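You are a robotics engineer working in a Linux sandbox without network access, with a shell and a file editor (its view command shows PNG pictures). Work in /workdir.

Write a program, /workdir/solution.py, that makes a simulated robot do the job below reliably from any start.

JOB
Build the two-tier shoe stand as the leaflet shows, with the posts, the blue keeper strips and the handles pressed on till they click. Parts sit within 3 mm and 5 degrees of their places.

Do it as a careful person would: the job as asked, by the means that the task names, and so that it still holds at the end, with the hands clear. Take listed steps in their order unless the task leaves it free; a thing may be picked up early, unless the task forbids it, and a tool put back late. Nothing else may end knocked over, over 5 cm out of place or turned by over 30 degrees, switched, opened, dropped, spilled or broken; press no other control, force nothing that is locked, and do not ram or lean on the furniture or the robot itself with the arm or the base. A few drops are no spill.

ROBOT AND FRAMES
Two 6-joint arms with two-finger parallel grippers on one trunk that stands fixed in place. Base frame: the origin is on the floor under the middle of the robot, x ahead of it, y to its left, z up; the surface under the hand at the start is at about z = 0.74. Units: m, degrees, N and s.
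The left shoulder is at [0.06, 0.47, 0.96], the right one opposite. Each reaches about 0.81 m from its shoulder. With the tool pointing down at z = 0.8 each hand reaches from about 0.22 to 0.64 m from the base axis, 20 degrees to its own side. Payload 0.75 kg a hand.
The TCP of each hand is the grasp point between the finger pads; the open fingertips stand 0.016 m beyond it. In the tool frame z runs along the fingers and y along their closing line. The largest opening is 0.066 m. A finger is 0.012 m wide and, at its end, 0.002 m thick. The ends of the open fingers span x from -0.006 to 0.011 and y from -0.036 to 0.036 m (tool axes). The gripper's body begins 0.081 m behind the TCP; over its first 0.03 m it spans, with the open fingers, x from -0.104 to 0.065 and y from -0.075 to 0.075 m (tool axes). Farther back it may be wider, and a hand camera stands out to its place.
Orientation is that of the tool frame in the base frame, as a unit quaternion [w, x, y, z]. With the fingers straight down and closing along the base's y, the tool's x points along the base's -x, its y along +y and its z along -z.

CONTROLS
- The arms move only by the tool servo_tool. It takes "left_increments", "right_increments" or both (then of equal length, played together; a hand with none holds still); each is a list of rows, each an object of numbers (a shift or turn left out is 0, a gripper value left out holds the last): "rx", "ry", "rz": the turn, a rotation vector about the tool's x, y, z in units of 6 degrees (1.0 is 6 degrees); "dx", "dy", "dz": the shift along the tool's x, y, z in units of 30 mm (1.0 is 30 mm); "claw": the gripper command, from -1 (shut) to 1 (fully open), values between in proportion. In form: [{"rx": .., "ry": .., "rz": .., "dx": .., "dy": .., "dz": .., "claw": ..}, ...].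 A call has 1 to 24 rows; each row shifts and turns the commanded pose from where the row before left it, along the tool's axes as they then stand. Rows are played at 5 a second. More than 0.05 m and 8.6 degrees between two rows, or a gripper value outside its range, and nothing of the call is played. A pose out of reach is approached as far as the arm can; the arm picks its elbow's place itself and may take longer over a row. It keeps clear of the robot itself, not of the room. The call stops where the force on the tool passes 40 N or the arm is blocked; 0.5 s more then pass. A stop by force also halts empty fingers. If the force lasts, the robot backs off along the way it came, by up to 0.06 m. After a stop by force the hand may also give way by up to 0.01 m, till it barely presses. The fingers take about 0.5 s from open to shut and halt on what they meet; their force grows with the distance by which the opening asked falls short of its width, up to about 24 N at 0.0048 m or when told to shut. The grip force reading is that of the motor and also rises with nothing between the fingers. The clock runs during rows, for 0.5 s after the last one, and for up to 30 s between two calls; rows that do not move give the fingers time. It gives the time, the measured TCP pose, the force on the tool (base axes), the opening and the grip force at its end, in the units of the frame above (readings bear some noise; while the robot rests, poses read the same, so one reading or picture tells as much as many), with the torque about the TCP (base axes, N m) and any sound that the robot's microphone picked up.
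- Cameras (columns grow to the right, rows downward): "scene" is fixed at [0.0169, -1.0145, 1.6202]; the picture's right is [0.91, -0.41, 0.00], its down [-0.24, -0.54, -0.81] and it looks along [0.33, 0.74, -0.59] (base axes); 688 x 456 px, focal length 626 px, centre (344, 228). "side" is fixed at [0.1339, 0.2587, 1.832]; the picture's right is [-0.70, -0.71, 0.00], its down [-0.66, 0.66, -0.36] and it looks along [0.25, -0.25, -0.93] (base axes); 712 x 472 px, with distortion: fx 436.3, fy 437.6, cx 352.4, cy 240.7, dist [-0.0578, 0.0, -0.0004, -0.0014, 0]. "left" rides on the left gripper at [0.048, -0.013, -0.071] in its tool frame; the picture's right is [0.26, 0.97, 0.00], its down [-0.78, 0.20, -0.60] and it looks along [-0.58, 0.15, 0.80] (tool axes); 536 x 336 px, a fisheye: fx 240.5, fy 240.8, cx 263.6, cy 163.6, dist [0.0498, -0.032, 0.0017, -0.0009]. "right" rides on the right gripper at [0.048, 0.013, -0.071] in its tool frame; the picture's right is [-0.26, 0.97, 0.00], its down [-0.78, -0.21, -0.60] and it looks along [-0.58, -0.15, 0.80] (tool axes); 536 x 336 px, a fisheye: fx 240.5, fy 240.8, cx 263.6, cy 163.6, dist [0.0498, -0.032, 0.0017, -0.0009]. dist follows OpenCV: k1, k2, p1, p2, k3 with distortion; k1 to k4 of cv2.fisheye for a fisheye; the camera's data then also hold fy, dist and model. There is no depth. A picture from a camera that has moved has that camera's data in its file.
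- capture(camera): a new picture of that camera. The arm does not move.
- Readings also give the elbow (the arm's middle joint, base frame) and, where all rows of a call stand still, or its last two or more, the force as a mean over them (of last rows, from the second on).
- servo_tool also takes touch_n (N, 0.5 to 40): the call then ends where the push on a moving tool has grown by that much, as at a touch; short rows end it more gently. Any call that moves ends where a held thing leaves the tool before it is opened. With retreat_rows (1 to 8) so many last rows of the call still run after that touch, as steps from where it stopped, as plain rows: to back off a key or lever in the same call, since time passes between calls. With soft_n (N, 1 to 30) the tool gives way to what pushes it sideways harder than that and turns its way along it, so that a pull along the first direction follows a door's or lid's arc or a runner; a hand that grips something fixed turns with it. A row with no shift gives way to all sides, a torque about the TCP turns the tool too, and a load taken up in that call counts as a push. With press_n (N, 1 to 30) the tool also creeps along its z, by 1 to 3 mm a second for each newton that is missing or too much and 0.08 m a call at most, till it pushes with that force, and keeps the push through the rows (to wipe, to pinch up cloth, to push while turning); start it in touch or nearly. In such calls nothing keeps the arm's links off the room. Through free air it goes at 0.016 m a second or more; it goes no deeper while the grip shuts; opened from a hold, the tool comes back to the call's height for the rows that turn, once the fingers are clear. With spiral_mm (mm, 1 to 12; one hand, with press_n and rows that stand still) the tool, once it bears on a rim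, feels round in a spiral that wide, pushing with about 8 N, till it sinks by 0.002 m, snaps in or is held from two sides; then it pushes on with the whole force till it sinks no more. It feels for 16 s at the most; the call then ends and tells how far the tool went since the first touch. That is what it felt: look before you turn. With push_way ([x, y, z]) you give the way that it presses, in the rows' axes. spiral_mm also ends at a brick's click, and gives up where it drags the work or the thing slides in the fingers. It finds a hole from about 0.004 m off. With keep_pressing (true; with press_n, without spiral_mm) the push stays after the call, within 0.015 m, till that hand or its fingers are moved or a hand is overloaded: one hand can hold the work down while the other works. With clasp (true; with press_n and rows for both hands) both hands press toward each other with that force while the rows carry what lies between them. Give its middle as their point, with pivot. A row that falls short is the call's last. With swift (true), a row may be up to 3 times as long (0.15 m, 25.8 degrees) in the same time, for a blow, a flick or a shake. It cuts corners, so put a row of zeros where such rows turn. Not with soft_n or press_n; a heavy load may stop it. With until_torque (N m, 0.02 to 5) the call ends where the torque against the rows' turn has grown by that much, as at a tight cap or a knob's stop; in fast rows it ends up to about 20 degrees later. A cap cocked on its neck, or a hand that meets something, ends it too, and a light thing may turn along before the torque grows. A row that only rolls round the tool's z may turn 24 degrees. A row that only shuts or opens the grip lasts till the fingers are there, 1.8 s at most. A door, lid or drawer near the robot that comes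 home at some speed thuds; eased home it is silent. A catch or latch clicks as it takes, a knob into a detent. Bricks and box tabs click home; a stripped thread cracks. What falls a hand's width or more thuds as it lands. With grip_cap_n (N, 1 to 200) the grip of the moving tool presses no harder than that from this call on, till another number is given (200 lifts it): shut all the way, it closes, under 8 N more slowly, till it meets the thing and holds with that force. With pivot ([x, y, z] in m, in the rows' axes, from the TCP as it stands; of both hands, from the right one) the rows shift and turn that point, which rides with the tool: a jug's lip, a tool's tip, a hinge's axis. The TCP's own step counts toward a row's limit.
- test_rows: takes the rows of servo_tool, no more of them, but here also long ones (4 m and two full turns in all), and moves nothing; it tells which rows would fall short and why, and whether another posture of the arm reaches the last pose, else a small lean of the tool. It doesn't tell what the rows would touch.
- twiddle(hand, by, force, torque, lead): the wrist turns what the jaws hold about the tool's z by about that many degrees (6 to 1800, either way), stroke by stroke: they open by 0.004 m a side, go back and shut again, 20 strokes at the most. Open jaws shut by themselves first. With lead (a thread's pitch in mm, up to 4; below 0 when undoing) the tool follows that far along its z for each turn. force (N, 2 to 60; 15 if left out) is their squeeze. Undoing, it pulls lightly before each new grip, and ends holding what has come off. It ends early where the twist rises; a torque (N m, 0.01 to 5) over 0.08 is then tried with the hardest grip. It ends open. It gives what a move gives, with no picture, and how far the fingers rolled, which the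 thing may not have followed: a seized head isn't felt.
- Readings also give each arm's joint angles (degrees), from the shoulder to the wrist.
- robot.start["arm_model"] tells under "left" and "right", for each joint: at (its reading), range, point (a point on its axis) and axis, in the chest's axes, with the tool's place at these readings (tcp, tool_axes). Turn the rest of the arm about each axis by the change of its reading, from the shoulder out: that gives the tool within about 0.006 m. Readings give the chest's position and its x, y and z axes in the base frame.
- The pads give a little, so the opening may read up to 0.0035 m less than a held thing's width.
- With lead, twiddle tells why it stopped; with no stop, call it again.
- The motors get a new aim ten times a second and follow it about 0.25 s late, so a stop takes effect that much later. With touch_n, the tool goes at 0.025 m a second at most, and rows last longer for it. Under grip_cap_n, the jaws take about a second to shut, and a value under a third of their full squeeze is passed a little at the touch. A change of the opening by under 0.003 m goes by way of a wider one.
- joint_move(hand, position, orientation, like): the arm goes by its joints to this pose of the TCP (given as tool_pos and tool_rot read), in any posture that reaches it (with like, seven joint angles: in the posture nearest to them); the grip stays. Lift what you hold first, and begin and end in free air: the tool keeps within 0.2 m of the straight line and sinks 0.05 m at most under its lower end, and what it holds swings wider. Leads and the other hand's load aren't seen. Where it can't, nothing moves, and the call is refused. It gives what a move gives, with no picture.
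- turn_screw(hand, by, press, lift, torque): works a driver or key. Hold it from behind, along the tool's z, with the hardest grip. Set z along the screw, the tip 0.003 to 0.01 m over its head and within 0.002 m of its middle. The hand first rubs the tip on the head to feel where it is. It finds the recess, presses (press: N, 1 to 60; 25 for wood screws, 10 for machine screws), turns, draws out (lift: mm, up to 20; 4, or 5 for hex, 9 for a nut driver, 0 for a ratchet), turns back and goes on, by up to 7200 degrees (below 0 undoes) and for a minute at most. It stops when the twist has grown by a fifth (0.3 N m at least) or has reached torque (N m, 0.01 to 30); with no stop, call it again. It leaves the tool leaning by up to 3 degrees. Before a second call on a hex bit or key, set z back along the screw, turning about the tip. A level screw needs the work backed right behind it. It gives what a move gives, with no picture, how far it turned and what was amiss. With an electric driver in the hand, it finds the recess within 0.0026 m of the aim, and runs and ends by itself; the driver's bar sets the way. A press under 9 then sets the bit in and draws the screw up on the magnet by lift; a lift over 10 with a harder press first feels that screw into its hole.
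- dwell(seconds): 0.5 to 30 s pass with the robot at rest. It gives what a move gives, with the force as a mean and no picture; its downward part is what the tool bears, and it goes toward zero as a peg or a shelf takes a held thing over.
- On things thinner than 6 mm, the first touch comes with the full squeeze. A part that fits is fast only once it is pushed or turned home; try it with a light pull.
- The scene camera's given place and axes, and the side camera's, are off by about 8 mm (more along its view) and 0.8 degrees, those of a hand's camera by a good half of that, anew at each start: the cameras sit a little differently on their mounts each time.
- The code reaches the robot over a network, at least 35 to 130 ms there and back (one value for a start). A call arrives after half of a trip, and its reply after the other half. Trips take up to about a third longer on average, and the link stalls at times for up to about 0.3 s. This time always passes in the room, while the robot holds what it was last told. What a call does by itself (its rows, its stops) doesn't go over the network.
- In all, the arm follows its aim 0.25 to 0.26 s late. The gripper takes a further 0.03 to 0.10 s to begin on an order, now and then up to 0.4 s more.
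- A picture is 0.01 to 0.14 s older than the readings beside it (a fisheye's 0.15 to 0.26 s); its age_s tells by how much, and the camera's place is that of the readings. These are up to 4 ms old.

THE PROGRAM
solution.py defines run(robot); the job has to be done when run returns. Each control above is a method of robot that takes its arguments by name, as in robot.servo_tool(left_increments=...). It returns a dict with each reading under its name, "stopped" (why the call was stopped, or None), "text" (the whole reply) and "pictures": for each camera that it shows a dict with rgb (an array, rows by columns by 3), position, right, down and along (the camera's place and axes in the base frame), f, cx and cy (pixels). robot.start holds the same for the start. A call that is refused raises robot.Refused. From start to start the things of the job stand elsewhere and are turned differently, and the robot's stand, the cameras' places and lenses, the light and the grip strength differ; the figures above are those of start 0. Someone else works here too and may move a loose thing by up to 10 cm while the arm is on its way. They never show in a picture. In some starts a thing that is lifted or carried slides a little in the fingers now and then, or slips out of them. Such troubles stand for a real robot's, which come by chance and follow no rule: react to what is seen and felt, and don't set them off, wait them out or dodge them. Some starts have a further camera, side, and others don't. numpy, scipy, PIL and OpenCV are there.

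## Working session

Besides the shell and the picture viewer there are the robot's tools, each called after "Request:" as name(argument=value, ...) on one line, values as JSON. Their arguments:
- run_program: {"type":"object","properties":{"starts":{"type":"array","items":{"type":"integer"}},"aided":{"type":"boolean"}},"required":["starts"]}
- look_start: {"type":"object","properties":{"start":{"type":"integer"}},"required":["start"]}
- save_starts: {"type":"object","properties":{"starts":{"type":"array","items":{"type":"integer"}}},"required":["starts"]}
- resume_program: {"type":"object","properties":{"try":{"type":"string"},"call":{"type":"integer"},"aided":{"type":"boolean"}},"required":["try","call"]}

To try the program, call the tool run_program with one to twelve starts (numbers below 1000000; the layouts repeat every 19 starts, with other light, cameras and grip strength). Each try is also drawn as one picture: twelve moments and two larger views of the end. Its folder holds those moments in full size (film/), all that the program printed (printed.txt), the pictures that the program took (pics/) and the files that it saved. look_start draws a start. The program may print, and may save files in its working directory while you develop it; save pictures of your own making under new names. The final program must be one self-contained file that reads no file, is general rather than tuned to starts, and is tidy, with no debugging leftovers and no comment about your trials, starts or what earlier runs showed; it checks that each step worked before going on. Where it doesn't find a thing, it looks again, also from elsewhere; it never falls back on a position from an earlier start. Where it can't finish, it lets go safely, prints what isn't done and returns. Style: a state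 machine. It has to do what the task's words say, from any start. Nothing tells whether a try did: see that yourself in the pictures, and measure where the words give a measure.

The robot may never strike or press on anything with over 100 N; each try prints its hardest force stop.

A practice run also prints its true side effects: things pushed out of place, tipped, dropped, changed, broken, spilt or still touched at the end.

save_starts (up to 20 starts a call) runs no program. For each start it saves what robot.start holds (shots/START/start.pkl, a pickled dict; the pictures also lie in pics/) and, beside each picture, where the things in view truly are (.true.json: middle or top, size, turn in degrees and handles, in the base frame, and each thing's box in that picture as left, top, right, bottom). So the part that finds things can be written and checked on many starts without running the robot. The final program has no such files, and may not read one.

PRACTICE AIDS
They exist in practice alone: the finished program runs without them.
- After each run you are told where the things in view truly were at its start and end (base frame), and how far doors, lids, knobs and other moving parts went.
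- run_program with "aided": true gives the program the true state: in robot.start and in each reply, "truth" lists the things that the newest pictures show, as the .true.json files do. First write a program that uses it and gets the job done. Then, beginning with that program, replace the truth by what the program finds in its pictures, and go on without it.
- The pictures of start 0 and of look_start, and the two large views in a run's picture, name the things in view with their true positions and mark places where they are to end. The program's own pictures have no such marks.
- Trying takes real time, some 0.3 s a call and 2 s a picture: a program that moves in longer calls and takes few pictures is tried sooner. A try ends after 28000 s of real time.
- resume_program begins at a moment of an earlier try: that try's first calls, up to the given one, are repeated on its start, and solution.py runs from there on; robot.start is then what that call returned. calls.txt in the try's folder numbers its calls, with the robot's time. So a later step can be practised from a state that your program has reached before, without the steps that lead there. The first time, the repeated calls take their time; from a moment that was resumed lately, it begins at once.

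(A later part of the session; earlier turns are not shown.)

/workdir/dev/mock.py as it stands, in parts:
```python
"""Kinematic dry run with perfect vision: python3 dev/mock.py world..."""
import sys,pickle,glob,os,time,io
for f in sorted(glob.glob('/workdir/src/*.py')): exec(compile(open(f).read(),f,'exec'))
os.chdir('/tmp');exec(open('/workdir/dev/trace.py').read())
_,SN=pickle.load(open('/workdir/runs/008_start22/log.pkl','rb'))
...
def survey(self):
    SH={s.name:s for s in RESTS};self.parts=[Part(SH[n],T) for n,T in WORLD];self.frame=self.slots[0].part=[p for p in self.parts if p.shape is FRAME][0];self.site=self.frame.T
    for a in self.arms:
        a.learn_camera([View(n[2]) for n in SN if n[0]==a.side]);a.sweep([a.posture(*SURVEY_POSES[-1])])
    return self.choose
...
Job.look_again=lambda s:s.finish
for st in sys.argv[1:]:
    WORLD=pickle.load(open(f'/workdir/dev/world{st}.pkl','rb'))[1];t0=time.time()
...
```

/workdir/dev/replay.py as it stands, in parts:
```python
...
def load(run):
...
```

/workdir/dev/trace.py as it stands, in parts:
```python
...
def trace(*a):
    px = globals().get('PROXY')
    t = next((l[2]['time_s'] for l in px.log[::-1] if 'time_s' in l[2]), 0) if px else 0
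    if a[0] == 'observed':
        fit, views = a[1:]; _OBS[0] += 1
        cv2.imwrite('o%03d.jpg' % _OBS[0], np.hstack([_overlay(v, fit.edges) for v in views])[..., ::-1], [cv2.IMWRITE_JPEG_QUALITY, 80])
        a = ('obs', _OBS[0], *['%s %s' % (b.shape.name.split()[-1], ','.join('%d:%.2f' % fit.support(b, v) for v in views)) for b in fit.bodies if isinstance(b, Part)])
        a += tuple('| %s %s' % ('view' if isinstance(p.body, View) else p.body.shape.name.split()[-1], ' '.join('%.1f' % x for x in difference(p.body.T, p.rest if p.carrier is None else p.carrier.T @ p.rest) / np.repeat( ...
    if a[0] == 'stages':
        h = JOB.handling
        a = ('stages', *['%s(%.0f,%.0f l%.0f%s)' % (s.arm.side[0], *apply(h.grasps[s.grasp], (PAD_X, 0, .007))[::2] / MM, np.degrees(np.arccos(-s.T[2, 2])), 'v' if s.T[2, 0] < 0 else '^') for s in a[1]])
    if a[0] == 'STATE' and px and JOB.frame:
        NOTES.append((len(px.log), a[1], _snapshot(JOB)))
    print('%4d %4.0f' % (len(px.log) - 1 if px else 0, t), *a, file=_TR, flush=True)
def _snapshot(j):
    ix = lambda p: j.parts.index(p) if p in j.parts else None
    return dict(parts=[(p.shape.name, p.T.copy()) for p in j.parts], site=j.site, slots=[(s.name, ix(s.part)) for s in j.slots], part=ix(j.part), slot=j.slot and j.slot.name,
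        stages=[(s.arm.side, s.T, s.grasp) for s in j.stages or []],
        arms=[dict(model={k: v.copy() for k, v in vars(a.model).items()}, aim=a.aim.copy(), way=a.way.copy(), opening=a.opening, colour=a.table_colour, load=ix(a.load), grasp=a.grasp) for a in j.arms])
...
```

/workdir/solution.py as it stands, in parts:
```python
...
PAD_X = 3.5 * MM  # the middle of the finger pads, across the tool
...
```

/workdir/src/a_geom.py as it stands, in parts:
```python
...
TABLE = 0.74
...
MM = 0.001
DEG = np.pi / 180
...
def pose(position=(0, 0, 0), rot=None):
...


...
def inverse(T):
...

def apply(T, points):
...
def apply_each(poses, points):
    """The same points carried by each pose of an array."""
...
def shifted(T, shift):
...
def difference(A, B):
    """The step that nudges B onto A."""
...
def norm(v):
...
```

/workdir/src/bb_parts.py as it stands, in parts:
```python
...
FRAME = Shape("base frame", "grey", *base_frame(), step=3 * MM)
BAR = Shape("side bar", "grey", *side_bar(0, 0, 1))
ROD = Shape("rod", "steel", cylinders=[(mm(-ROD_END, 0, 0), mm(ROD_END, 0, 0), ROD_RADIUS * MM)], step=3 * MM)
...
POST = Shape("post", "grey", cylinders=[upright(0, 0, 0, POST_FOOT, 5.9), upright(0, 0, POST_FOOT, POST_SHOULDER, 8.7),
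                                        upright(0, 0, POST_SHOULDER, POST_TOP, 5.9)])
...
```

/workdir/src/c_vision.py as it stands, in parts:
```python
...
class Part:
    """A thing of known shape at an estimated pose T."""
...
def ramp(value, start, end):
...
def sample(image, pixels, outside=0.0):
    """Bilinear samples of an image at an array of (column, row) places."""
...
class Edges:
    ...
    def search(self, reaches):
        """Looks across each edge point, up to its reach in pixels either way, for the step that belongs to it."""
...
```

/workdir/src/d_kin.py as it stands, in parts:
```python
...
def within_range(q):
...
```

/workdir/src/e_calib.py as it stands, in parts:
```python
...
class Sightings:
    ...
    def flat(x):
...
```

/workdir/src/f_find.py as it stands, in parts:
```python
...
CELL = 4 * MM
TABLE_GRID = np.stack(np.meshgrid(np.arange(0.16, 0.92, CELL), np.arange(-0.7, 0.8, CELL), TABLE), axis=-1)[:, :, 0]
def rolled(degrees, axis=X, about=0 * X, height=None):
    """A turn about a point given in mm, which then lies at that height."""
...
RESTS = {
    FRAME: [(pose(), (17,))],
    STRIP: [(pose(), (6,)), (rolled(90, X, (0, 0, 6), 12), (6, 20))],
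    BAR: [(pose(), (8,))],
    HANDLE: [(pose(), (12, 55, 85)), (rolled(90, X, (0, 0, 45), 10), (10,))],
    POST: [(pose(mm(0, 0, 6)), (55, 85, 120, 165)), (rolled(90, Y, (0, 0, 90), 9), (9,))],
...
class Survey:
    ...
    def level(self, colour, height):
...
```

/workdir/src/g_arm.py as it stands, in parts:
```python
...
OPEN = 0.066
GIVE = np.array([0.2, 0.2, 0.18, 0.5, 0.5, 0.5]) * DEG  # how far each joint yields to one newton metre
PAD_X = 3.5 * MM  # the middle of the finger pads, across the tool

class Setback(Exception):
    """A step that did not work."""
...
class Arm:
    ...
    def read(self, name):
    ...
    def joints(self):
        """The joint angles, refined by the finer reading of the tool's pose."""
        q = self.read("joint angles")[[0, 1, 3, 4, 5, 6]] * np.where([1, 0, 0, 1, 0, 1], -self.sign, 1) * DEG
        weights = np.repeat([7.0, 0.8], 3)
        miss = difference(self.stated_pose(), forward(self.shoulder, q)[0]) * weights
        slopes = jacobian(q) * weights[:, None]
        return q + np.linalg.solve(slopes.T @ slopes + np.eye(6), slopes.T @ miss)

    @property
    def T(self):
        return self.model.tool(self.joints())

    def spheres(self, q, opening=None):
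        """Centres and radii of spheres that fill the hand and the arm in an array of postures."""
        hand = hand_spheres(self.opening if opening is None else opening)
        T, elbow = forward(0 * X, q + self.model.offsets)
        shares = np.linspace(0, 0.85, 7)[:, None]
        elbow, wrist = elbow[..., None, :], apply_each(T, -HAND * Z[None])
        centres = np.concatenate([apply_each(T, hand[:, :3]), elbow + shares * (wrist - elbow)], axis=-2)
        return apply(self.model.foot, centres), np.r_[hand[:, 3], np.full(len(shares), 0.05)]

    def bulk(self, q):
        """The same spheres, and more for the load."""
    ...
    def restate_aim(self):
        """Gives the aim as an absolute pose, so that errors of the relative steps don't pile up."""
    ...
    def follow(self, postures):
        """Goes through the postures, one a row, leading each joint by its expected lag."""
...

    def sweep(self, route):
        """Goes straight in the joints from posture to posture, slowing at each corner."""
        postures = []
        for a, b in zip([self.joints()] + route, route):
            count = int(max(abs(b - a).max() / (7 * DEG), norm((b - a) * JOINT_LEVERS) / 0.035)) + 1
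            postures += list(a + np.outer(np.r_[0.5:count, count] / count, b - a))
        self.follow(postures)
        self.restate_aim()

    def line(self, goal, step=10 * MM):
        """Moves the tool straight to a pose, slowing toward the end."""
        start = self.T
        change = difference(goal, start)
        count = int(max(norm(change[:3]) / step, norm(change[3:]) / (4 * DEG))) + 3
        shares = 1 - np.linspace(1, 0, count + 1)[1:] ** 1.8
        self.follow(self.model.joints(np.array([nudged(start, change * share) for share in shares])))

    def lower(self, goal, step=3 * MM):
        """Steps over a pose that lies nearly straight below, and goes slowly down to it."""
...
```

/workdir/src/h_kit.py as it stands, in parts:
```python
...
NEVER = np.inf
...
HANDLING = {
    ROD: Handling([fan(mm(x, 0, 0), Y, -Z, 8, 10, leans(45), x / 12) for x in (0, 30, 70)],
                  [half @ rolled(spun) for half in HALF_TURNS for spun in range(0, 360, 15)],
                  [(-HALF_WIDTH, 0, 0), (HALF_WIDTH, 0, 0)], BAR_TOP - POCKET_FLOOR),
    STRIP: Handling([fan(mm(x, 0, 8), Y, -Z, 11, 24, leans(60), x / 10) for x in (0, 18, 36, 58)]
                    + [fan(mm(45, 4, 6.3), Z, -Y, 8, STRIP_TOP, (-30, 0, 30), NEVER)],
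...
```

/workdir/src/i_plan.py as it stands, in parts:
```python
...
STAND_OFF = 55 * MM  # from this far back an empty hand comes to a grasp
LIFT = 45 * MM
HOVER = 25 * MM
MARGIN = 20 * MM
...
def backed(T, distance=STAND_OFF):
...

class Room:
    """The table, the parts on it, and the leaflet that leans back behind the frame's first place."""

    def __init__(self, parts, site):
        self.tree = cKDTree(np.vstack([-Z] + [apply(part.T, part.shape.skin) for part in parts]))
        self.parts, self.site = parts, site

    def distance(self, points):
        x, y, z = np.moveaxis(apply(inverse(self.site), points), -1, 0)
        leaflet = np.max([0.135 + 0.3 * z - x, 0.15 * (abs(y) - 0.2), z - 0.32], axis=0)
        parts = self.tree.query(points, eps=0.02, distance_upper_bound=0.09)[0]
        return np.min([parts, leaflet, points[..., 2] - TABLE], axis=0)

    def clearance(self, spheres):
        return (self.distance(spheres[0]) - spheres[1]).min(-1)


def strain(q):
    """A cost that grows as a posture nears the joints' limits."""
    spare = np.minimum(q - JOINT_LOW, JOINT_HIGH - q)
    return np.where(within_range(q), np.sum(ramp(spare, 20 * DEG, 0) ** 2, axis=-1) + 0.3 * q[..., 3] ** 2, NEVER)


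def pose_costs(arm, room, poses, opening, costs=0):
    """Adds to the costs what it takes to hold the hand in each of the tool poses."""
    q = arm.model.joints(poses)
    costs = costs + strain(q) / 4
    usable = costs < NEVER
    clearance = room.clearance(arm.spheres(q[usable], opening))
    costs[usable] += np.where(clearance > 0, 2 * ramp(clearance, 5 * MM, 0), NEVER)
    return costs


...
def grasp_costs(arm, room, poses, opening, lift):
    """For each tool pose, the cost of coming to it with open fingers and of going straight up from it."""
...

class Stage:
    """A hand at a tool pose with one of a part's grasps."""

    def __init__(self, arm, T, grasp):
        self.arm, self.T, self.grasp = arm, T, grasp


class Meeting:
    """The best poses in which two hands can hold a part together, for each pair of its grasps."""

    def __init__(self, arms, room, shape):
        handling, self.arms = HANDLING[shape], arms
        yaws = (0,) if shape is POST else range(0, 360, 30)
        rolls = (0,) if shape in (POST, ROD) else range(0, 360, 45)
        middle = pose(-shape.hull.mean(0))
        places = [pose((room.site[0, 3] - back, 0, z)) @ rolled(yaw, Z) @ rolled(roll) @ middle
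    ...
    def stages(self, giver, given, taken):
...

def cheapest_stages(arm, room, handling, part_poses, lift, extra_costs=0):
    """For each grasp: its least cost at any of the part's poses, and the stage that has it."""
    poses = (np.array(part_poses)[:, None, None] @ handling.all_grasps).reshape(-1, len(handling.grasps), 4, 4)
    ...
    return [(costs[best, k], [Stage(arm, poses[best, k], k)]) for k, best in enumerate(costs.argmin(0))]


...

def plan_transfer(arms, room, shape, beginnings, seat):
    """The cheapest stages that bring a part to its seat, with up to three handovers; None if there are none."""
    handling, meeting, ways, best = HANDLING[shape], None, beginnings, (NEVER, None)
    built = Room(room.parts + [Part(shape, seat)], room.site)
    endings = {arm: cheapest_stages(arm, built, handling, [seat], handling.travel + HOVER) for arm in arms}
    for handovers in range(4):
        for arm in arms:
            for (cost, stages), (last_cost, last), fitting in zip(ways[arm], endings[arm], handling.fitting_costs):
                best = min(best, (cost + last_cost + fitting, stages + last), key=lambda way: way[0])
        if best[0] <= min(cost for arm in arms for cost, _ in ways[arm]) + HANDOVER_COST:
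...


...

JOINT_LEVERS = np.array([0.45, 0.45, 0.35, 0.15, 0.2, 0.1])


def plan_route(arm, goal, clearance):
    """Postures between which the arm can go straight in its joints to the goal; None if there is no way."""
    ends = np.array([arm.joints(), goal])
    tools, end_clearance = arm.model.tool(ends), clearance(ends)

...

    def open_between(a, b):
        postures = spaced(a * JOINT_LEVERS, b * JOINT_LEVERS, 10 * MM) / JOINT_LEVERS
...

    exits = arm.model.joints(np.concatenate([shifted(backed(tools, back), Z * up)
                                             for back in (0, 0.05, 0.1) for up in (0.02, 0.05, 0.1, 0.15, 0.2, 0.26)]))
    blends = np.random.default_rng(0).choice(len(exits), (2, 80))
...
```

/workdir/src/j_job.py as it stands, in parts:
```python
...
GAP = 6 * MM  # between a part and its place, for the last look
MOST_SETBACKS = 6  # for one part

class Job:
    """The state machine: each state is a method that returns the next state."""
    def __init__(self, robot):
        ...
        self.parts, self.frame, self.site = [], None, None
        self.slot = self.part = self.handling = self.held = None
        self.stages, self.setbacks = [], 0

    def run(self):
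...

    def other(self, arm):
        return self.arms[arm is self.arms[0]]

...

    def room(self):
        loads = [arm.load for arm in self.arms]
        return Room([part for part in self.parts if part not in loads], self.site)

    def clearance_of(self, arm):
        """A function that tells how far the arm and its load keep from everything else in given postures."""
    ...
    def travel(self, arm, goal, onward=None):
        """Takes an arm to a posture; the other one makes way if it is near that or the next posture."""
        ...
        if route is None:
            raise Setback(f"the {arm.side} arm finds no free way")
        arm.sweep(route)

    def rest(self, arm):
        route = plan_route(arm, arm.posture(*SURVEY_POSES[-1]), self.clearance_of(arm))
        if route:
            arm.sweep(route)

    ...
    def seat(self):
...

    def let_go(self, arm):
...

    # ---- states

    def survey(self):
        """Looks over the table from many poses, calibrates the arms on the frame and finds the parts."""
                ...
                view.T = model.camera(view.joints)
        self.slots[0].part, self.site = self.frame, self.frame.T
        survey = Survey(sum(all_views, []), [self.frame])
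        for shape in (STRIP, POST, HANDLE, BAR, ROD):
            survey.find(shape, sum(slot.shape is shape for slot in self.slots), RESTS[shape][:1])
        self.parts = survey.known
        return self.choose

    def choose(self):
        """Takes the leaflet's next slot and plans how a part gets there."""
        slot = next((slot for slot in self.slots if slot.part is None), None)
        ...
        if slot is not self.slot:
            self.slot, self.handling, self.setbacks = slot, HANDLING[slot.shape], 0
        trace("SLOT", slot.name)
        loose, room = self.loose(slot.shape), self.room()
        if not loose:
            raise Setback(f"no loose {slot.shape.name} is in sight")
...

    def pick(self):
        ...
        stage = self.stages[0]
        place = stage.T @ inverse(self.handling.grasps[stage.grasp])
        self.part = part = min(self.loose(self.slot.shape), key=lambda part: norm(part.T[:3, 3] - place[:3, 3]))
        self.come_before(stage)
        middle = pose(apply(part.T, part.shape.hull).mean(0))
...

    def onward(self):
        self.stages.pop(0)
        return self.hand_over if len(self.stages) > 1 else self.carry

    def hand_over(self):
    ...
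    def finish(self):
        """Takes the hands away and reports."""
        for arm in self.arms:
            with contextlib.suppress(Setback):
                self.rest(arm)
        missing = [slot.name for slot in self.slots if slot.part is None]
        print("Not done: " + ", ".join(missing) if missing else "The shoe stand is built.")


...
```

View /workdir/v/m.png

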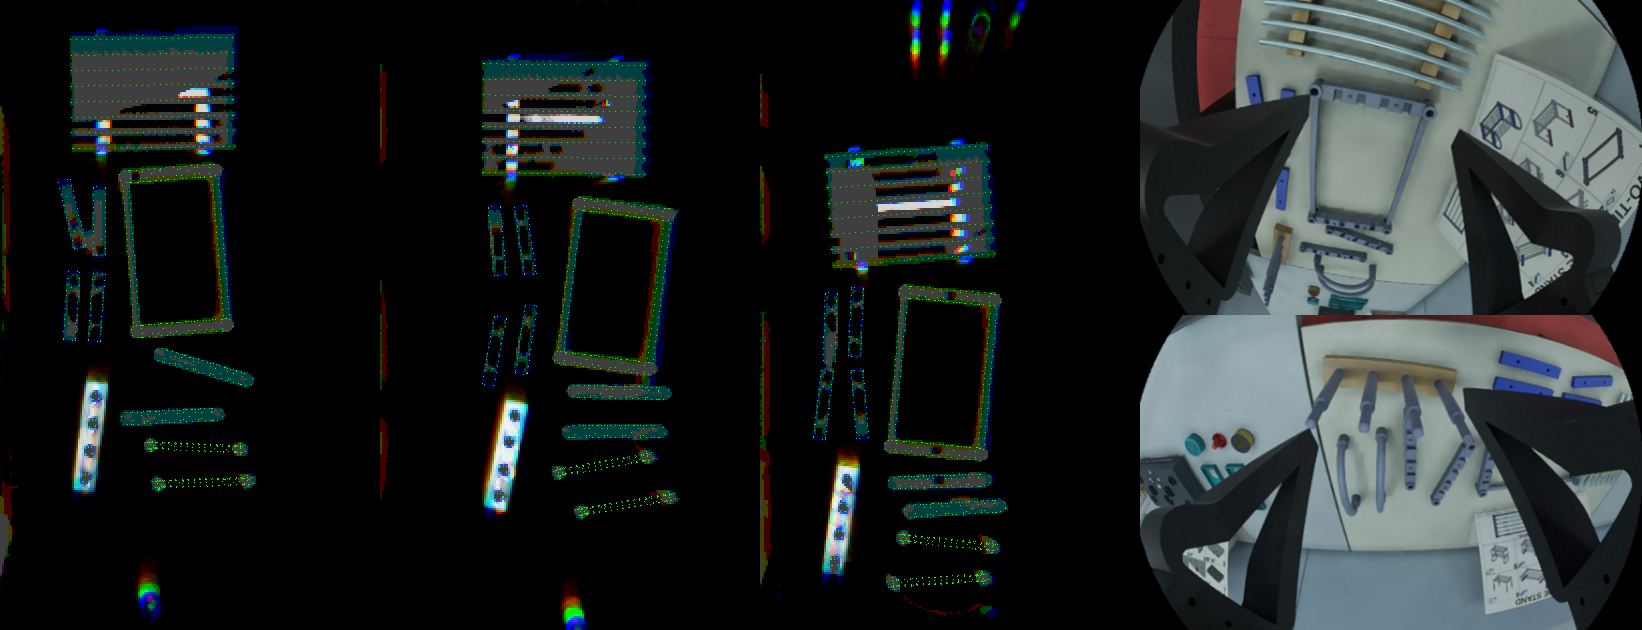

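```bash
cd /workdir; export OMP_NUM_THREADS=1 OPENBLAS_NUM_THREADS=1; python3 - <<'E'
def sub(s,a,b):
    assert s.count(a)==1,(s.count(a),a);return s.replace(a,b)
def between(s,a,b,new):
    i=s.index(a);j=s.index(b,i);return s[:i]+new+s[j:]
p='src/i_plan.py';s=open(p).read()
s=between(s,'class Room','def strain','''def cells(points):
    return (points[..., :2] - TABLE_GRID[0, 0, :2]) / CELL


def footprint(parts):
    return np.int32(cells(np.vstack([apply(part.T, part.shape.skin) for part in parts])).round())


class Site:
    """What stays put: the bare table between the holders, and the leaflet behind the frame's first place."""

    def __init__(self, frame, parts, wood):
        self.T = frame.T
        self.bare = cv2.fillConvexPoly(np.zeros(wood.shape, np.uint8), cv2.convexHull(footprint(parts)), 1) * ~wood

    def resting_places(self, shape, parts):
        """Poses in which a shape can lie on the table among the parts, and the gaps that it leaves."""
        bare = self.bare.copy()
        bare.flat[np.ravel_multi_index(footprint(parts).T[::-1], bare.shape, mode="clip")] = 0
        spare = cv2.distanceTransform(bare, cv2.DIST_L2, 5) * CELL
        lying = RESTS[shape][shape in (POST, ROD)][0]
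        spots = np.array([pose(spot) for spot in TABLE_GRID[::4, ::4][bare[::4, ::4] > 0]])
        places = np.concatenate([spots @ rolled(yaw, Z) @ lying for yaw in range(0, 360, 10)])
        gap = sample(spare, cells(apply_each(places, shape.hull))).min(1)
        return places[gap > 10 * MM], gap[gap > 10 * MM]


class Room:
    """The table, the leaflet and some parts, as things to keep clear of."""

    def __init__(self, parts, site):
        self.tree = cKDTree(np.vstack([-Z] + [apply(part.T, part.shape.skin) for part in parts]))
        self.parts, self.site = parts, site

    def distance(self, points):
        x, y, z = np.moveaxis(apply(inverse(self.site.T), points), -1, 0)
        leaflet = np.max([0.135 + 0.3 * z - x, 0.15 * (abs(y) - 0.2), z - 0.32], axis=0)
        parts = self.tree.query(points, eps=0.02, distance_upper_bound=0.09)[0]
        return np.min([parts, leaflet, points[..., 2] - TABLE], axis=0)

    def clearances(self, spheres):
        """The gap to each sphere, of whose radius a fifth is only there to spare."""
        return self.distance(spheres[0]) - 0.8 * spheres[1]

    def clearance(self, spheres):
        return self.clearances(spheres).min(-1)


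''')
s=sub(s,'''    clearance = room.clearance(arm.spheres(q[usable], opening))
    costs[usable] += np.where(clearance > 0, 2 * ramp(clearance, 5 * MM, 0), NEVER)
''','''    spheres = arm.spheres(q[usable], opening)
    ease = (room.clearances(spheres) / (4 * MM + 0.4 * spheres[1])).min(-1)
    costs[usable] += np.where(ease > 0, 4 * ramp(ease, 1, 0) ** 2, NEVER)
''')
s=between(s,'class Stage','class Meeting','''class Stage:
    """A hand at a tool pose with one of a part's grasps."""

    def __init__(self, arm, T, grasp, part=None):
        self.arm, self.T, self.grasp, self.part = arm, T, grasp, part


''')
s=between(s,'def cheapest_stages','def plan_transfer','''def cheapest_stages(arm, room, parts, lift, extra_costs=0):
    """For each grasp: its least cost on any of the parts, and the stage that has it."""
    handling = HANDLING[parts[0].shape]
    poses = np.concatenate([part.T @ handling.all_grasps for part in parts])
    costs = grasp_costs(arm, room, poses, handling.opening, lift) + np.repeat(extra_costs, len(handling.twins))[:, None]
    return [(costs[best, k], [Stage(arm, poses[best, k], k, parts[best // len(handling.twins)])])
            for k, best in enumerate(costs.argmin(0))]


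def picking_stages(arm, room, parts, frame):
    """The ways to pick up one of the parts; those go first that the stand would hem in or the other arm can't reach."""
    places = np.array([part.T[:3, 3] for part in parts])
    apart = cKDTree(apply(frame.T, FRAME.hull)).query(places)[0]
    extra = 40 * np.minimum(apart, 0.16) - 8 * arm.sign * places[:, 1]
    return cheapest_stages(arm, room, parts, LIFT, extra - extra.min())


def cheapest(ways):
    return min(ways, key=lambda way: way[0])


''')
s=sub(s,'''    built = Room(room.parts + [Part(shape, seat)], room.site)
    endings = {arm: cheapest_stages(arm, built, handling, [seat], handling.travel + HOVER) for arm in arms}
''','''    seated = [Part(shape, seat)]
    built = Room(room.parts + seated, room.site)
    endings = {arm: cheapest_stages(arm, built, seated, handling.travel + HOVER) for arm in arms}
''')
s=sub(s,"best = min(best, (cost + last_cost + fitting, stages + last), key=lambda way: way[0])","best = cheapest([best, (cost + last_cost + fitting, stages + last)])")
s=between(s,'    tools, end_clearance = arm','    def open_between','''    tools, lanes = arm.model.tool(ends), [ends]
    for tool, least in zip(tools, np.minimum(clearance(ends) - 2 * MM, 2 * MM)):
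        for way in (Z, -tool[:3, 2]):
            lane = arm.model.joints(np.array([shifted(tool, way * far) for far in np.arange(0.02, 0.27, 0.02)]))
            lanes.append(lane[np.cumprod(within_range(lane) & (clearance(lane) > least)) > 0])
    lanes = np.vstack(lanes)
    lane_clearance = clearance(lanes)

    def free(postures):
        """Less than the usual margin will do only on the straight lanes that lead out from the ends."""
        apart = norm((postures[:, None] - lanes) * JOINT_LEVERS)
        return clearance(postures) > np.minimum((lane_clearance - 3 * MM + 0.15 * apart).min(1), MARGIN)

''')
s=sub(s,"for up in (0.02, 0.05, 0.1, 0.15, 0.2, 0.26)])","for up in np.arange(0, 0.27, 0.04)])") if False else s.replace("for up in (0.02, 0.05, 0.1, 0.15, 0.2, 0.26)]","for up in np.arange(0, 0.29, 0.04)]")
s=sub(s,'''JOINT_LEVERS = np.array([0.45, 0.45, 0.35, 0.15, 0.2, 0.1])


''','')
open(p,'w').write(s)

p='src/g_arm.py';s=open(p).read()
s=sub(s,"PAD_X = 3.5","JOINT_LEVERS = np.array([0.45, 0.45, 0.35, 0.15, 0.2, 0.1])  # about how far a radian of each joint moves the hand\nPAD_X = 3.5")
s=between(s,'    def sweep','    def line','''    def sweep(self, route, clearance=lambda postures: np.ones(len(postures))):
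        """Goes straight in the joints from posture to posture, slowing at the corners and where room is short."""
        postures, shares = [], np.linspace(0, 1, 41)
        for a, b in zip([self.joints()] + route, route):
            rows = max(abs(b - a).max() / (7 * DEG), norm((b - a) * JOINT_LEVERS) / 0.035, 0.1)
            pace = 0.15 + 0.85 * ramp(clearance(a + np.outer(shares[1:], b - a)), 0, 35 * MM)
            clock = np.r_[0, np.cumsum(np.diff(shares) * rows / pace)]
            count = int(clock[-1]) + 1
            ticks = np.r_[0.5:count, count] / count * clock[-1]
            postures += list(a + np.outer(np.interp(ticks, clock, shares), b - a))
        self.follow(postures)
        self.restate_aim()

''')
open(p,'w').write(s)

p='src/j_job.py';s=open(p).read()
s=sub(s,"        self.slot = self.part = self.handling = self.held = None\n        self.stages, self.setbacks = [], 0\n","        self.slot = self.part = self.held = None\n        self.stages, self.laid_aside, self.setbacks = [], [], 0\n")
s=sub(s,'''    def other(self, arm):''','''    @property
    def handling(self):
        return HANDLING[self.part.shape]

    def other(self, arm):''')
s=sub(s,'''    def room(self):
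        loads = [arm.load for arm in self.arms]
        return Room([part for part in self.parts if part not in loads], self.site)
''','''    def room(self, to_come=()):
        """The room as it is, with the parts of the shapes to come already in their places."""
        loads = [arm.load for arm in self.arms]
        ghosts = [Part(slot.shape, self.frame.T @ slot.place) for slot in self.slots if slot.shape in to_come]
        return Room([part for part in self.parts if part not in loads] + ghosts, self.site)

    def best_pick(self, part, room):
        return cheapest(way for arm in self.arms for way in picking_stages(arm, room, [part], self.frame))
''')
s=sub(s,'''            raise Setback(f"the {arm.side} arm finds no free way")
        arm.sweep(route)''','''            raise Setback(f"the {arm.side} arm finds no free way")
        arm.sweep(route, self.clearance_of(arm))''')
s=sub(s,'''        if route:
            arm.sweep(route)''','''        if route:
            arm.sweep(route, self.clearance_of(arm))''')
s=sub(s,"        self.slots[0].part, self.site = self.frame, self.frame.T\n","        self.slots[0].part = self.frame\n")
s=sub(s,'''        self.parts = survey.known
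        return self.choose
''','''        self.parts = survey.known
        self.site = Site(self.frame, self.parts, survey.level("wood", 10 * MM) > 0.3)
        return self.choose
''')
s=sub(s,'''            self.slot, self.handling, self.setbacks = slot, HANDLING[slot.shape], 0
        trace("SLOT", slot.name)
        loose, room = self.loose(slot.shape), self.room()
''','''            self.slot, self.setbacks = slot, 0
        trace("SLOT", slot.name)
        if self.held and self.part.shape is not slot.shape:
            return self.set_aside
        return self.clear_the_way if slot.shape is POST and not self.held else self.plan

    def clear_the_way(self):
        """Takes up a side bar that no hand could reach once the posts stand, to lay it elsewhere."""
        for bar in self.loose(BAR):
            if bar not in self.laid_aside and self.best_pick(bar, self.room([POST]))[0] > TIGHTEST_PICK:
                cost, self.stages = self.best_pick(bar, self.room())
                if cost < TIGHTEST_PICK:
                    return self.pick
        return self.plan

    def plan(self):
        """Plans how a part gets to the slot."""
        slot, loose, room = self.slot, self.loose(self.slot.shape), self.room()
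''')
s=sub(s,'''"""Takes the leaflet's next slot and plans how a part gets there."""''','''"""Takes the leaflet's next slot."""''')
s=sub(s,'''        place = stage.T @ inverse(self.handling.grasps[stage.grasp])
        self.part = part = min(self.loose(self.slot.shape), key=lambda part: norm(part.T[:3, 3] - place[:3, 3]))
''','''        self.part = part = stage.part
''')
s=sub(s,'''        return self.hand_over if len(self.stages) > 1 else self.carry
''','''        return self.hand_over if len(self.stages) > 1 else self.carry if self.stages else self.set_aside

    def set_aside(self):
        self.put_down(self.room([POST]))
        self.laid_aside.append(self.part)
        return self.choose
''')
s=sub(s,'''    # ---- states
''','''    def put_down(self, room):
        """Lays the held part on a free patch of the table that the hand can reach in that room."""
        arm = self.held.arm
        places, gap = self.site.resting_places(self.part.shape, self.room([ROD]).parts)
        if not len(places):
            raise Setback("the table has no free patch")
        extra = 4 * ramp(gap, 40 * MM, 10 * MM) + 5 * norm(difference(places, self.part.T) * np.repeat([1, 0.1], 3))
        likely = np.argsort(extra)[:1500]
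        poses = places[likely, None] @ self.handling.twins @ arm.grasp
        costs = grasp_costs(arm, room, poses, self.handling.opening, LIFT) + extra[likely, None]
        if costs.min() == NEVER:
            raise Setback("no free patch of the table is in reach")
        goal = poses[np.unravel_index(costs.argmin(), costs.shape)]
        trace("put down", round(costs.min(), 1), np.round(difference(goal, arm.T), 2))
        self.travel(arm, *arm.model.joints(np.array([shifted(goal, LIFT * Z), goal])))
        arm.lower(goal, 5 * MM)
        self.held = None
        self.let_go(arm)

    # ---- states
''')
s=sub(s,'''        """Takes the hands away and reports."""
        for arm in self.arms:
            with contextlib.suppress(Setback):
                self.rest(arm)
''','''        """Puts down what is still held, takes the hands away and reports."""
        if self.held:
            with contextlib.suppress(Setback):
                self.put_down(self.room())
        for arm in self.arms if self.site else ():
            with contextlib.suppress(Setback):
                if arm.load:
                    arm.lower(shifted(arm.T, -self.room().clearance(arm.bulk(arm.joints())) * Z))
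                if arm.opening < OPEN:
                    self.let_go(arm)
                self.rest(arm)
''')
s=sub(s,"MOST_SETBACKS = 6","TIGHTEST_PICK = 12\nMOST_SETBACKS = 6")
open(p,'w').write(s)
p='dev/mock.py';s=open(p).read()
s=sub(s,"self.site=self.frame.T","self.site=Site(self.frame,self.parts,cKDTree([p.T[:2,3] for p in self.parts if p.shape is POST]).query(TABLE_GRID[...,:2])[0]<.04)")
open(p,'w').write(s)
p='dev/trace.py';s=open(p).read()
s=sub(s,"h = JOB.handling","h = HANDLING[JOB.slot.shape]");s=sub(s,"site=j.site,","site=j.site and j.site.T,")
open(p,'w').write(s)
E
sed -i "s#os.chdir('/tmp');#os.makedirs('/tmp/m'+sys.argv[1],exist_ok=True);os.chdir('/tmp/m'+sys.argv[1]);#" dev/mock.py
(timeout 550 python3 dev/mock.py 23 48 28 51 & timeout 550 python3 dev/mock.py 45 52 40 > /tmp/o2; wait; cat /tmp/o2); grep -E "put down" /tmp/m23/trace.txt /tmp/m45/trace.txt
```

```text
/tmp/m23/trace.txt:   0    0 put down 4.1 [-0.16 -0.   -0.05 -0.   -0.   -0.06]Traceback (most recent call last):
  File "/workdir/dev/mock.py", line 45, in <module>
    r=R(0);run(r);print(st,'rows',r.n,'calls',r.calls,'cpu %.0f'%(time.time()-t0),flush=True)
           ~~~^^^
  File "/workdir/src/j_job.py", line 417, in run
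    Job(robot).run()
    ~~~~~~~~~~~~~~^^
  File "/workdir/src/j_job.py", line 28, in run
    state = state()
  File "/workdir/src/j_job.py", line 234, in plan
    self.stages = plan_transfer(self.arms, room, slot.shape, beginnings, slot.seat(self.frame))
                  ~~~~~~~~~~~~~^^^^^^^^^^^^^^^^^^^^^^^^^^^^^^^^^^^^^^^^^^^^^^^^^^^^^^^^^^^^^^^^
  File "/workdir/src/i_plan.py", line 184, in plan_transfer
    meeting, earlier, ways = meeting or Meeting(arms, room, shape), ways, {}
                                        ~~~~~~~^^^^^^^^^^^^^^^^^^^
  File "/workdir/src/i_plan.py", line 116, in __init__
    places = [pose((room.site[0, 3] - back, 0, z)) @ rolled(yaw, Z) @ rolled(roll) @ middle
                    ~~~~~~~~~^^^^^^
TypeError: 'Site' object is not subscriptable
Traceback (most recent call last):
  File "/workdir/dev/mock.py", line 45, in <module>
    r=R(0);run(r);print(st,'rows',r.n,'calls',r.calls,'cpu %.0f'%(time.time()-t0),flush=True)
           ~~~^^^
  File "/workdir/src/j_job.py", line 417, in run
    Job(robot).run()
    ~~~~~~~~~~~~~~^^
  File "/workdir/src/j_job.py", line 28, in run
    state = state()
  File "/workdir/src/j_job.py", line 234, in plan
    self.stages = plan_transfer(self.arms, room, slot.shape, beginnings, slot.seat(self.frame))
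                  ~~~~~~~~~~~~~^^^^^^^^^^^^^^^^^^^^^^^^^^^^^^^^^^^^^^^^^^^^^^^^^^^^^^^^^^^^^^^^
  File "/workdir/src/i_plan.py", line 184, in plan_transfer
    meeting, earlier, ways = meeting or Meeting(arms, room, shape), ways, {}
                                        ~~~~~~~^^^^^^^^^^^^^^^^^^^
  File "/workdir/src/i_plan.py", line 116, in __init__
    places = [pose((room.site[0, 3] - back, 0, z)) @ rolled(yaw, Z) @ rolled(roll) @ middle
                    ~~~~~~~~~^^^^^^
TypeError: 'Site' object is not subscriptable
```

```bash
cd /workdir; export OMP_NUM_THREADS=1 OPENBLAS_NUM_THREADS=1; sed -i 's/room.site\[0, 3\]/room.site.T[0, 3]/' src/i_plan.py
(timeout 550 python3 dev/mock.py 23 48 28 51 & timeout 550 python3 dev/mock.py 45 52 40 > /tmp/o2; wait; cat /tmp/o2); grep -E "put down" /tmp/m23/trace.txt /tmp/m45/trace.txt
```

```text
The shoe stand is built.
23 rows 3007 calls 396 cpu 72
The shoe stand is built.
48 rows 3381 calls 424 cpu 66
The shoe stand is built.
28 rows 3159 calls 410 cpu 67
Setback: the right arm finds no free way
Not done: left side bar, right side bar, upper rod 1, upper rod 2, upper rod 3, upper rod 4, upper right keeper strip, upper left keeper strip, left handle, right handle
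51 rows 1663 calls 224 cpu 64
Setback: no side bar can be brought to its place
Not done: right side bar, upper rod 1, upper rod 2, upper rod 3, upper rod 4, upper right keeper strip, upper left keeper strip, left handle, right handle
45 rows 1537 calls 210 cpu 37
Setback: no rod can be brought to its place
Not done: upper rod 4, upper right keeper strip, upper left keeper strip, left handle, right handle
52 rows 2411 calls 306 cpu 63
The shoe stand is built.
40 rows 2972 calls 393 cpu 100
/tmp/m23/trace.txt:   0    0 put down 4.1 [-0.16 -0.   -0.05 -0.   -0.   -0.06]
/tmp/m23/trace.txt:   0    0 put down 2.8 [-0.01 -0.03 -0.05 -0.   -0.    0.2 ]
/tmp/m23/trace.txt:   0    0 put down 3.2 [-0.07 -0.11 -0.05 -0.   -0.    1.59]
/tmp/m23/trace.txt:   0    0 put down 1.6 [-0.12  0.19 -0.11 -0.   -0.    1.36]
```

```bash
cd /workdir; export OMP_NUM_THREADS=1 OPENBLAS_NUM_THREADS=1; grep -nE "SLOT|put down|stages|route [0-9]+ 0|clear_the|STATE recover" /tmp/m23/trace.txt | tail -32 | cut -c1-150; echo;  grep -nE "SLOT|put down|stages|route [0-9]+ 0|STATE recover" /tmp/m45/trace.txt | grep -B8 -A1 recover | cut -c1-150; tail -20 /tmp/m23/trace.txt
```

```text
2519:   0    0 stages r(73,64 l30^) r(73,64 l30^) l(1,91 l30v) l(1,91 l30v)
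2574:   0    0 SLOT right handle
2577:   0    0 stages r(1,91 l57v) r(1,91 l57v)
2629:   0    0 SLOT lower rod 1
2632:   0    0 stages l(70,1 l15^) l(70,1 l61^) r(-0,1 l33v) r(-0,1 l33v)
2687:   0    0 SLOT lower rod 2
2690:   0    0 stages l(30,1 l15v) l(30,1 l47v)
2727:   0    0 SLOT lower rod 3
2730:   0    0 stages l(-0,1 l15^) l(-0,1 l33^)
2760:   0    0 SLOT lower rod 4
2763:   0    0 stages l(-0,1 l33^) l(-0,1 l33^)
2796:   0    0 SLOT lower right keeper strip
2799:   0    0 stages r(0,12 l0^) r(0,12 l0^)
2837:   0    0 SLOT lower left keeper strip
2840:   0    0 stages l(-1,12 l15^) l(-1,12 l15^)
2875:   0    0 SLOT far left post
2876:   0    0 STATE clear_the_way
2879:   0    0 stages r(1,169 l45v) r(1,169 l45v) l(2,84 l60v) l(2,84 l60v)
2932:   0    0 SLOT far right post
2933:   0    0 STATE clear_the_way
2936:   0    0 stages r(1,118 l30v) r(1,118 l30v)
2972:   0    0 SLOT near left post
2973:   0    0 STATE clear_the_way
2976:   0    0 stages r(1,119 l45^) r(1,119 l45^)
3015:   0    0 SLOT near right post
3016:   0    0 STATE clear_the_way
3019:   0    0 stages r(1,118 l30^) r(1,118 l30^)
3055:   0    0 SLOT left side bar
3058:   0    0 stages r(36,14 l0v) r(36,14 l45^) l(-37,14 l69v) l(-37,14 l60v)
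3076:   0    0 route 2499 0
3077:   0    0 STATE recover
3081:   0    0 put down 1.6 [-0.12  0.19 -0.11 -0.   -0.    1.36]

275:   0    0 stages r(1,119 l45^) r(1,119 l45^)
311:   0    0 SLOT near left post
315:   0    0 stages l(2,119 l60v) l(2,119 l60v)
354:   0    0 SLOT near right post
358:   0    0 stages r(1,118 l30^) r(1,118 l30^)
393:   0    0 SLOT left side bar
396:   0    0 stages r(71,14 l45v) r(71,14 l45v) l(-0,14 l30^) l(-0,14 l30^)
454:   0    0 SLOT right side bar
457:   0    0 STATE recover
473:   0    0 SLOT lower rod 1
--
962:   0    0 stages r(36,14 l0^) r(36,14 l0^)
997:   0    0 SLOT upper rod 1
1000:   0    0 stages l(-0,1 l21v) l(-0,1 l47v)
1037:   0    0 SLOT upper rod 2
1040:   0    0 stages l(-0,1 l15^) l(-0,1 l33^)
1071:   0    0 SLOT upper rod 3
1074:   0    0 stages l(-0,1 l15^) l(-0,1 l33^)
1108:   0    0 SLOT upper rod 4
1111:   0    0 STATE recover
1127:   0    0 SLOT lower rod 1
   0    0 heard snap
   0    0 STATE <lambda>
   0    0 STATE finish
   0    0 put down 1.6 [-0.12  0.19 -0.11 -0.   -0.    1.36]
   0    0 route 1614 4
   0    0 heard snap
   0    0 heard snap
   0    0 heard snap
   0    0 heard snap
   0    0 heard snap
   0    0 heard snap
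   0    0 heard snap
   0    0 heard snap
   0    0 route 1 1
   0    0 heard snap
   0    0 heard snap
   0    0 route 80 2
   0    0 heard snap
   0    0 heard snap
   0    0 heard snap
```

```bash
cd /workdir; export OMP_NUM_THREADS=1 OPENBLAS_NUM_THREADS=1; python3 - <<'E'
p='dev/mock.py';s=open(p).read()
s=s.replace("for st in sys.argv[1:]:","""_plan=Job.plan
def plan(self):
    try: r=_plan(self)
    except Setback: why(self);raise
    if self.slots.index(self.slot)<int(os.environ.get('FROM',0)):
        p=self.stages[0].part;p.T=self.slot.seat(self.frame);self.slot.part=p;return self.choose
    return r
Job.plan=plan
def why(j):
    h=HANDLING[j.slot.shape];room=j.room()
    for p in j.loose(j.slot.shape)+[Part(j.slot.shape,j.slot.seat(j.frame))]:
      for arm in j.arms:
        out=[]
        for G in h.all_grasps.reshape(-1,4,4):
            T=p.T@G;r=[]
            for P,o in ((T,h.opening),(shifted(T,LIFT*Z),h.opening),(shifted(T,STAND_OFF*Z),OPEN),(backed(T),OPEN)):
                q=arm.model.joints(P)
                if not within_range(q): r.append((-99,0));continue
                d=room.clearances(arm.spheres(q,o));k=d.argmin();r.append((round(d[k]/MM),int(k)))
            out.append((min(r[0][0],r[1][0],max(r[2][0],r[3][0])),f"x{apply(G,(PAD_X,0,.007))[0]/MM:.0f} l{np.degrees(np.arcsin(G[0,2])):.0f}{'v' if T[2,0]<0 else '^'}",r))
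        print(arm.side,np.round((inverse(j.frame.T)@p.T)[:3,3]/MM),[o for o in sorted(out)[::-1][:2] if o[0]>-99])
_route=plan_route
def plan_route(arm,goal,clearance):
    r=_route(arm,goal,clearance)
    if r is None:
        e=np.array([arm.joints(),goal]);print('no route',arm.side,np.round(e/DEG).tolist(),np.round(clearance(e)/MM,1),np.round(apply(inverse(JOB.frame.T),arm.model.tool(e)[:,:3,3])/MM).tolist())
        for T in arm.model.tool(e):
            q=arm.model.joints(np.array([shifted(T,Z*k) for k in np.arange(0,.27,.02)]));print('  up',np.round(clearance(q)/MM),JOB.room().clearances(arm.bulk(q)).argmin(1),within_range(q)*1)
    return r
for st in sys.argv[1:]:""")
open(p,'w').write(s)
E
(FROM=11 timeout 550 python3 dev/mock.py 51 & FROM=21 timeout 550 python3 dev/mock.py 45 52 > /tmp/o2; wait; cat /tmp/o2)
```

```text
no route right [[24.0, 33.0, 93.0, 0.0, 54.0, -158.0], [41.0, 34.0, 81.0, 50.0, 44.0, 10.0]] [27.  66.9] [[-26.0, -222.0, 66.0], [-103.0, 53.0, 168.0]]
  up [ 27.  29.  29.  29.  29.  29.  30.  32.  32.  39.  53.  70. 104. 110.] [24 53 54 53 53 53 52 53 52 52 52 52 46 46] [1 1 1 1 1 1 1 1 1 1 1 1 1 1]
  up [ 67.  70.  70.  72.  80. 224. 230. 236. 242. 248. 254. 260. 266. 272.] [129 125 125 125 125  34  34  34  34  34  34  34  34  34] [1 1 1 1 1 1 1 1 1 1 1 1 1 0]
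no route right [[24.0, 33.0, 93.0, 0.0, 54.0, -158.0], [41.0, 34.0, 81.0, 50.0, 44.0, 10.0]] [27.  66.9] [[-26.0, -222.0, 66.0], [-103.0, 53.0, 168.0]]
  up [ 27.  29.  29.  29.  29.  29.  30.  32.  32.  39.  53.  70. 104. 110.] [24 53 54 53 53 53 52 53 52 52 52 52 46 46] [1 1 1 1 1 1 1 1 1 1 1 1 1 1]
  up [ 67.  70.  70.  72.  80. 224. 230. 236. 242. 248. 254. 260. 266. 272.] [129 125 125 125 125  34  34  34  34  34  34  34  34  34] [1 1 1 1 1 1 1 1 1 1 1 1 1 0]
Setback: the right arm finds no free way
Not done: left side bar, right side bar, upper rod 1, upper rod 2, upper rod 3, upper rod 4, upper right keeper strip, upper left keeper strip, left handle, right handle
51 rows 200 calls 26 cpu 64
left [ -44. -295.    0.] []
right [ -44. -295.    0.] [(-3, 'x-70 l0v', [(-3, 10), (14, 6), (8, 4), (8, 4)]), (-5, 'x-70 l-15^', [(-5, 10), (8, 8), (4, 6), (-2, 6)])]
left [  -0. -155.  157.] [(14, 'x71 l-60^', [(14, 4), (19, 4), (36, 4), (33, 1)]), (-6, 'x0 l0^', [(-6, 40), (26, 40), (32, 41), (-21, 42)])]
right [  -0. -155.  157.] [(42, 'x0 l0^', [(42, 32), (73, 18), (73, 18), (14, 24)]), (41, 'x0 l0^', [(41, 32), (73, 6), (73, 6), (11, 27)])]
Setback: no side bar can be brought to its place
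Not done: right side bar, upper rod 1, upper rod 2, upper rod 3, upper rod 4, upper right keeper strip, upper left keeper strip, left handle, right handle
45 rows 33 calls 8 cpu 13
left [439. 628.  17.] []
right [439. 628.  17.] []
left [-54.   0. 172.] [(27, 'x70 l0^', [(27, 12), (37, 0), (30, 0), (71, 4)]), (27, 'x70 l0^', [(27, 1), (37, 13), (30, 13), (72, 15)])]
right [-54.   0. 172.] [(27, 'x70 l0^', [(27, 12), (37, 0), (30, 0), (71, 4)]), (27, 'x70 l0^', [(27, 1), (37, 13), (30, 13), (72, 15)])]
Setback: no rod can be brought to its place
Not done: upper rod 4, upper right keeper strip, upper left keeper strip, left handle, right handle
52 rows 33 calls 8 cpu 20
```

```bash
cd /workdir; grep -E "candidate rod|score" runs/009_start52/trace.txt | tail -26 | cut -c1-120 | paste - -; grep -i rod runs/009_start52/printed.txt | head; python3 -c "
import json
for t in json.load(open(f'/workdir/shots/14/pics/000_scene.true.json'))['things']: 
    if 'rod' in t['name']: print(t['centre'],t['yaw'],end=' ')
import numpy as np
A=np.array([t['centre'] for s in range(19) for t in json.load(open(f'/workdir/shots/{s}/pics/000_scene.true.json'))['things']]);print(A.min(0),A.max(0))
"
```

```text
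  52   77 score 0.49	  52   77 score 0.49
  52   77 score 0.48	  52   77 score 0.48
  52   77 score 0.46	  52   77 score 0.45
  52   77 score 0.58	  52   77 score 0.51
  52   77 score 0.71	  52   77 score 0.69
  52   77 score 0.59	  52   77 candidate rod [457. 200. 757.] [[628.26, 968.0, 0.94]]
  52   77 score 0.57	  52   77 candidate rod [466. 355. 757.] [[620.54, 975.0, 0.93]]
  52   77 score 0.57	  52   77 candidate rod [914. 629. 757.] [[1.12, 344.0, 0.41]]
  52   77 score 0.56	  52   77 candidate rod [458. 232. 757.] [[550.05, 868.0, 0.88]]
  52   77 score 0.56	  52   77 candidate rod [470. 417. 757.] [[628.75, 915.0, 0.97]]
  52   77 score 0.56	  52   77 candidate rod [463. 293. 757.] [[559.8, 902.0, 0.91]]
  52   77 score 0.53	  52   77 candidate rod [465. 324. 757.] [[567.65, 901.0, 0.87]]
  52   77 score 0.53	  52   77 candidate rod [468. 386. 757.] [[598.34, 938.0, 0.94]]
[0.477, 0.415, 0.757] -3.0 [0.476, 0.384, 0.757] -3.0 [0.474, 0.353, 0.757] -3.0 [0.472, 0.322, 0.757] -3.0 [0.47, 0.292, 0.757] -3.0 [0.468, 0.261, 0.757] -3.0 [0.466, 0.23, 0.757] -3.0 [0.464, 0.199, 0.757] -3.0 [ 0.297 -0.479  0.754] [0.673 0.6   0.838]
```

```bash
cd /workdir; cat runs/009*/trace.txt | grep candidate | python3 -c "
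import sys,re,collections
d=collections.defaultdict(list)
for l in sys.stdin:
    m=re.search(r'candidate (.*?) \[.*?\[\[(.*?)\]',l);a=list(map(float,m[2].split(',')));d[m[1]].append((a[2],round(a[0]/max(a[1],1),2),int(a[1])))
for k,v in d.items(): print(k,len(v),sorted(v)[:6])
"
```

```text
keeper strip 32 [(0.87, 0.87, 553), (0.87, 0.88, 453), (0.96, 0.88, 633), (0.97, 0.87, 666), (0.97, 0.89, 682), (0.97, 0.91, 680)]
post 39 [(0.01, -40.67, 4), (0.02, -15.37, 10), (0.02, -13.26, 10), (0.02, -12.35, 11), (0.03, -11.0, 15), (0.03, -8.03, 16)]
handle 16 [(0.72, 0.58, 714), (0.88, 0.64, 1003), (0.88, 0.66, 1008), (0.9, 0.7, 1016), (0.95, 0.69, 969), (0.95, 0.7, 1106)]
side bar 16 [(0.86, 0.74, 807), (0.96, 0.78, 1053), (0.97, 0.77, 1030), (0.97, 0.82, 1001), (0.97, 0.84, 1080), (0.98, 0.81, 992)]
rod 64 [(0.41, 0.0, 344), (0.69, 0.56, 648), (0.74, 0.58, 764), (0.78, 0.63, 785), (0.78, 0.65, 766), (0.79, 0.57, 743)]
```

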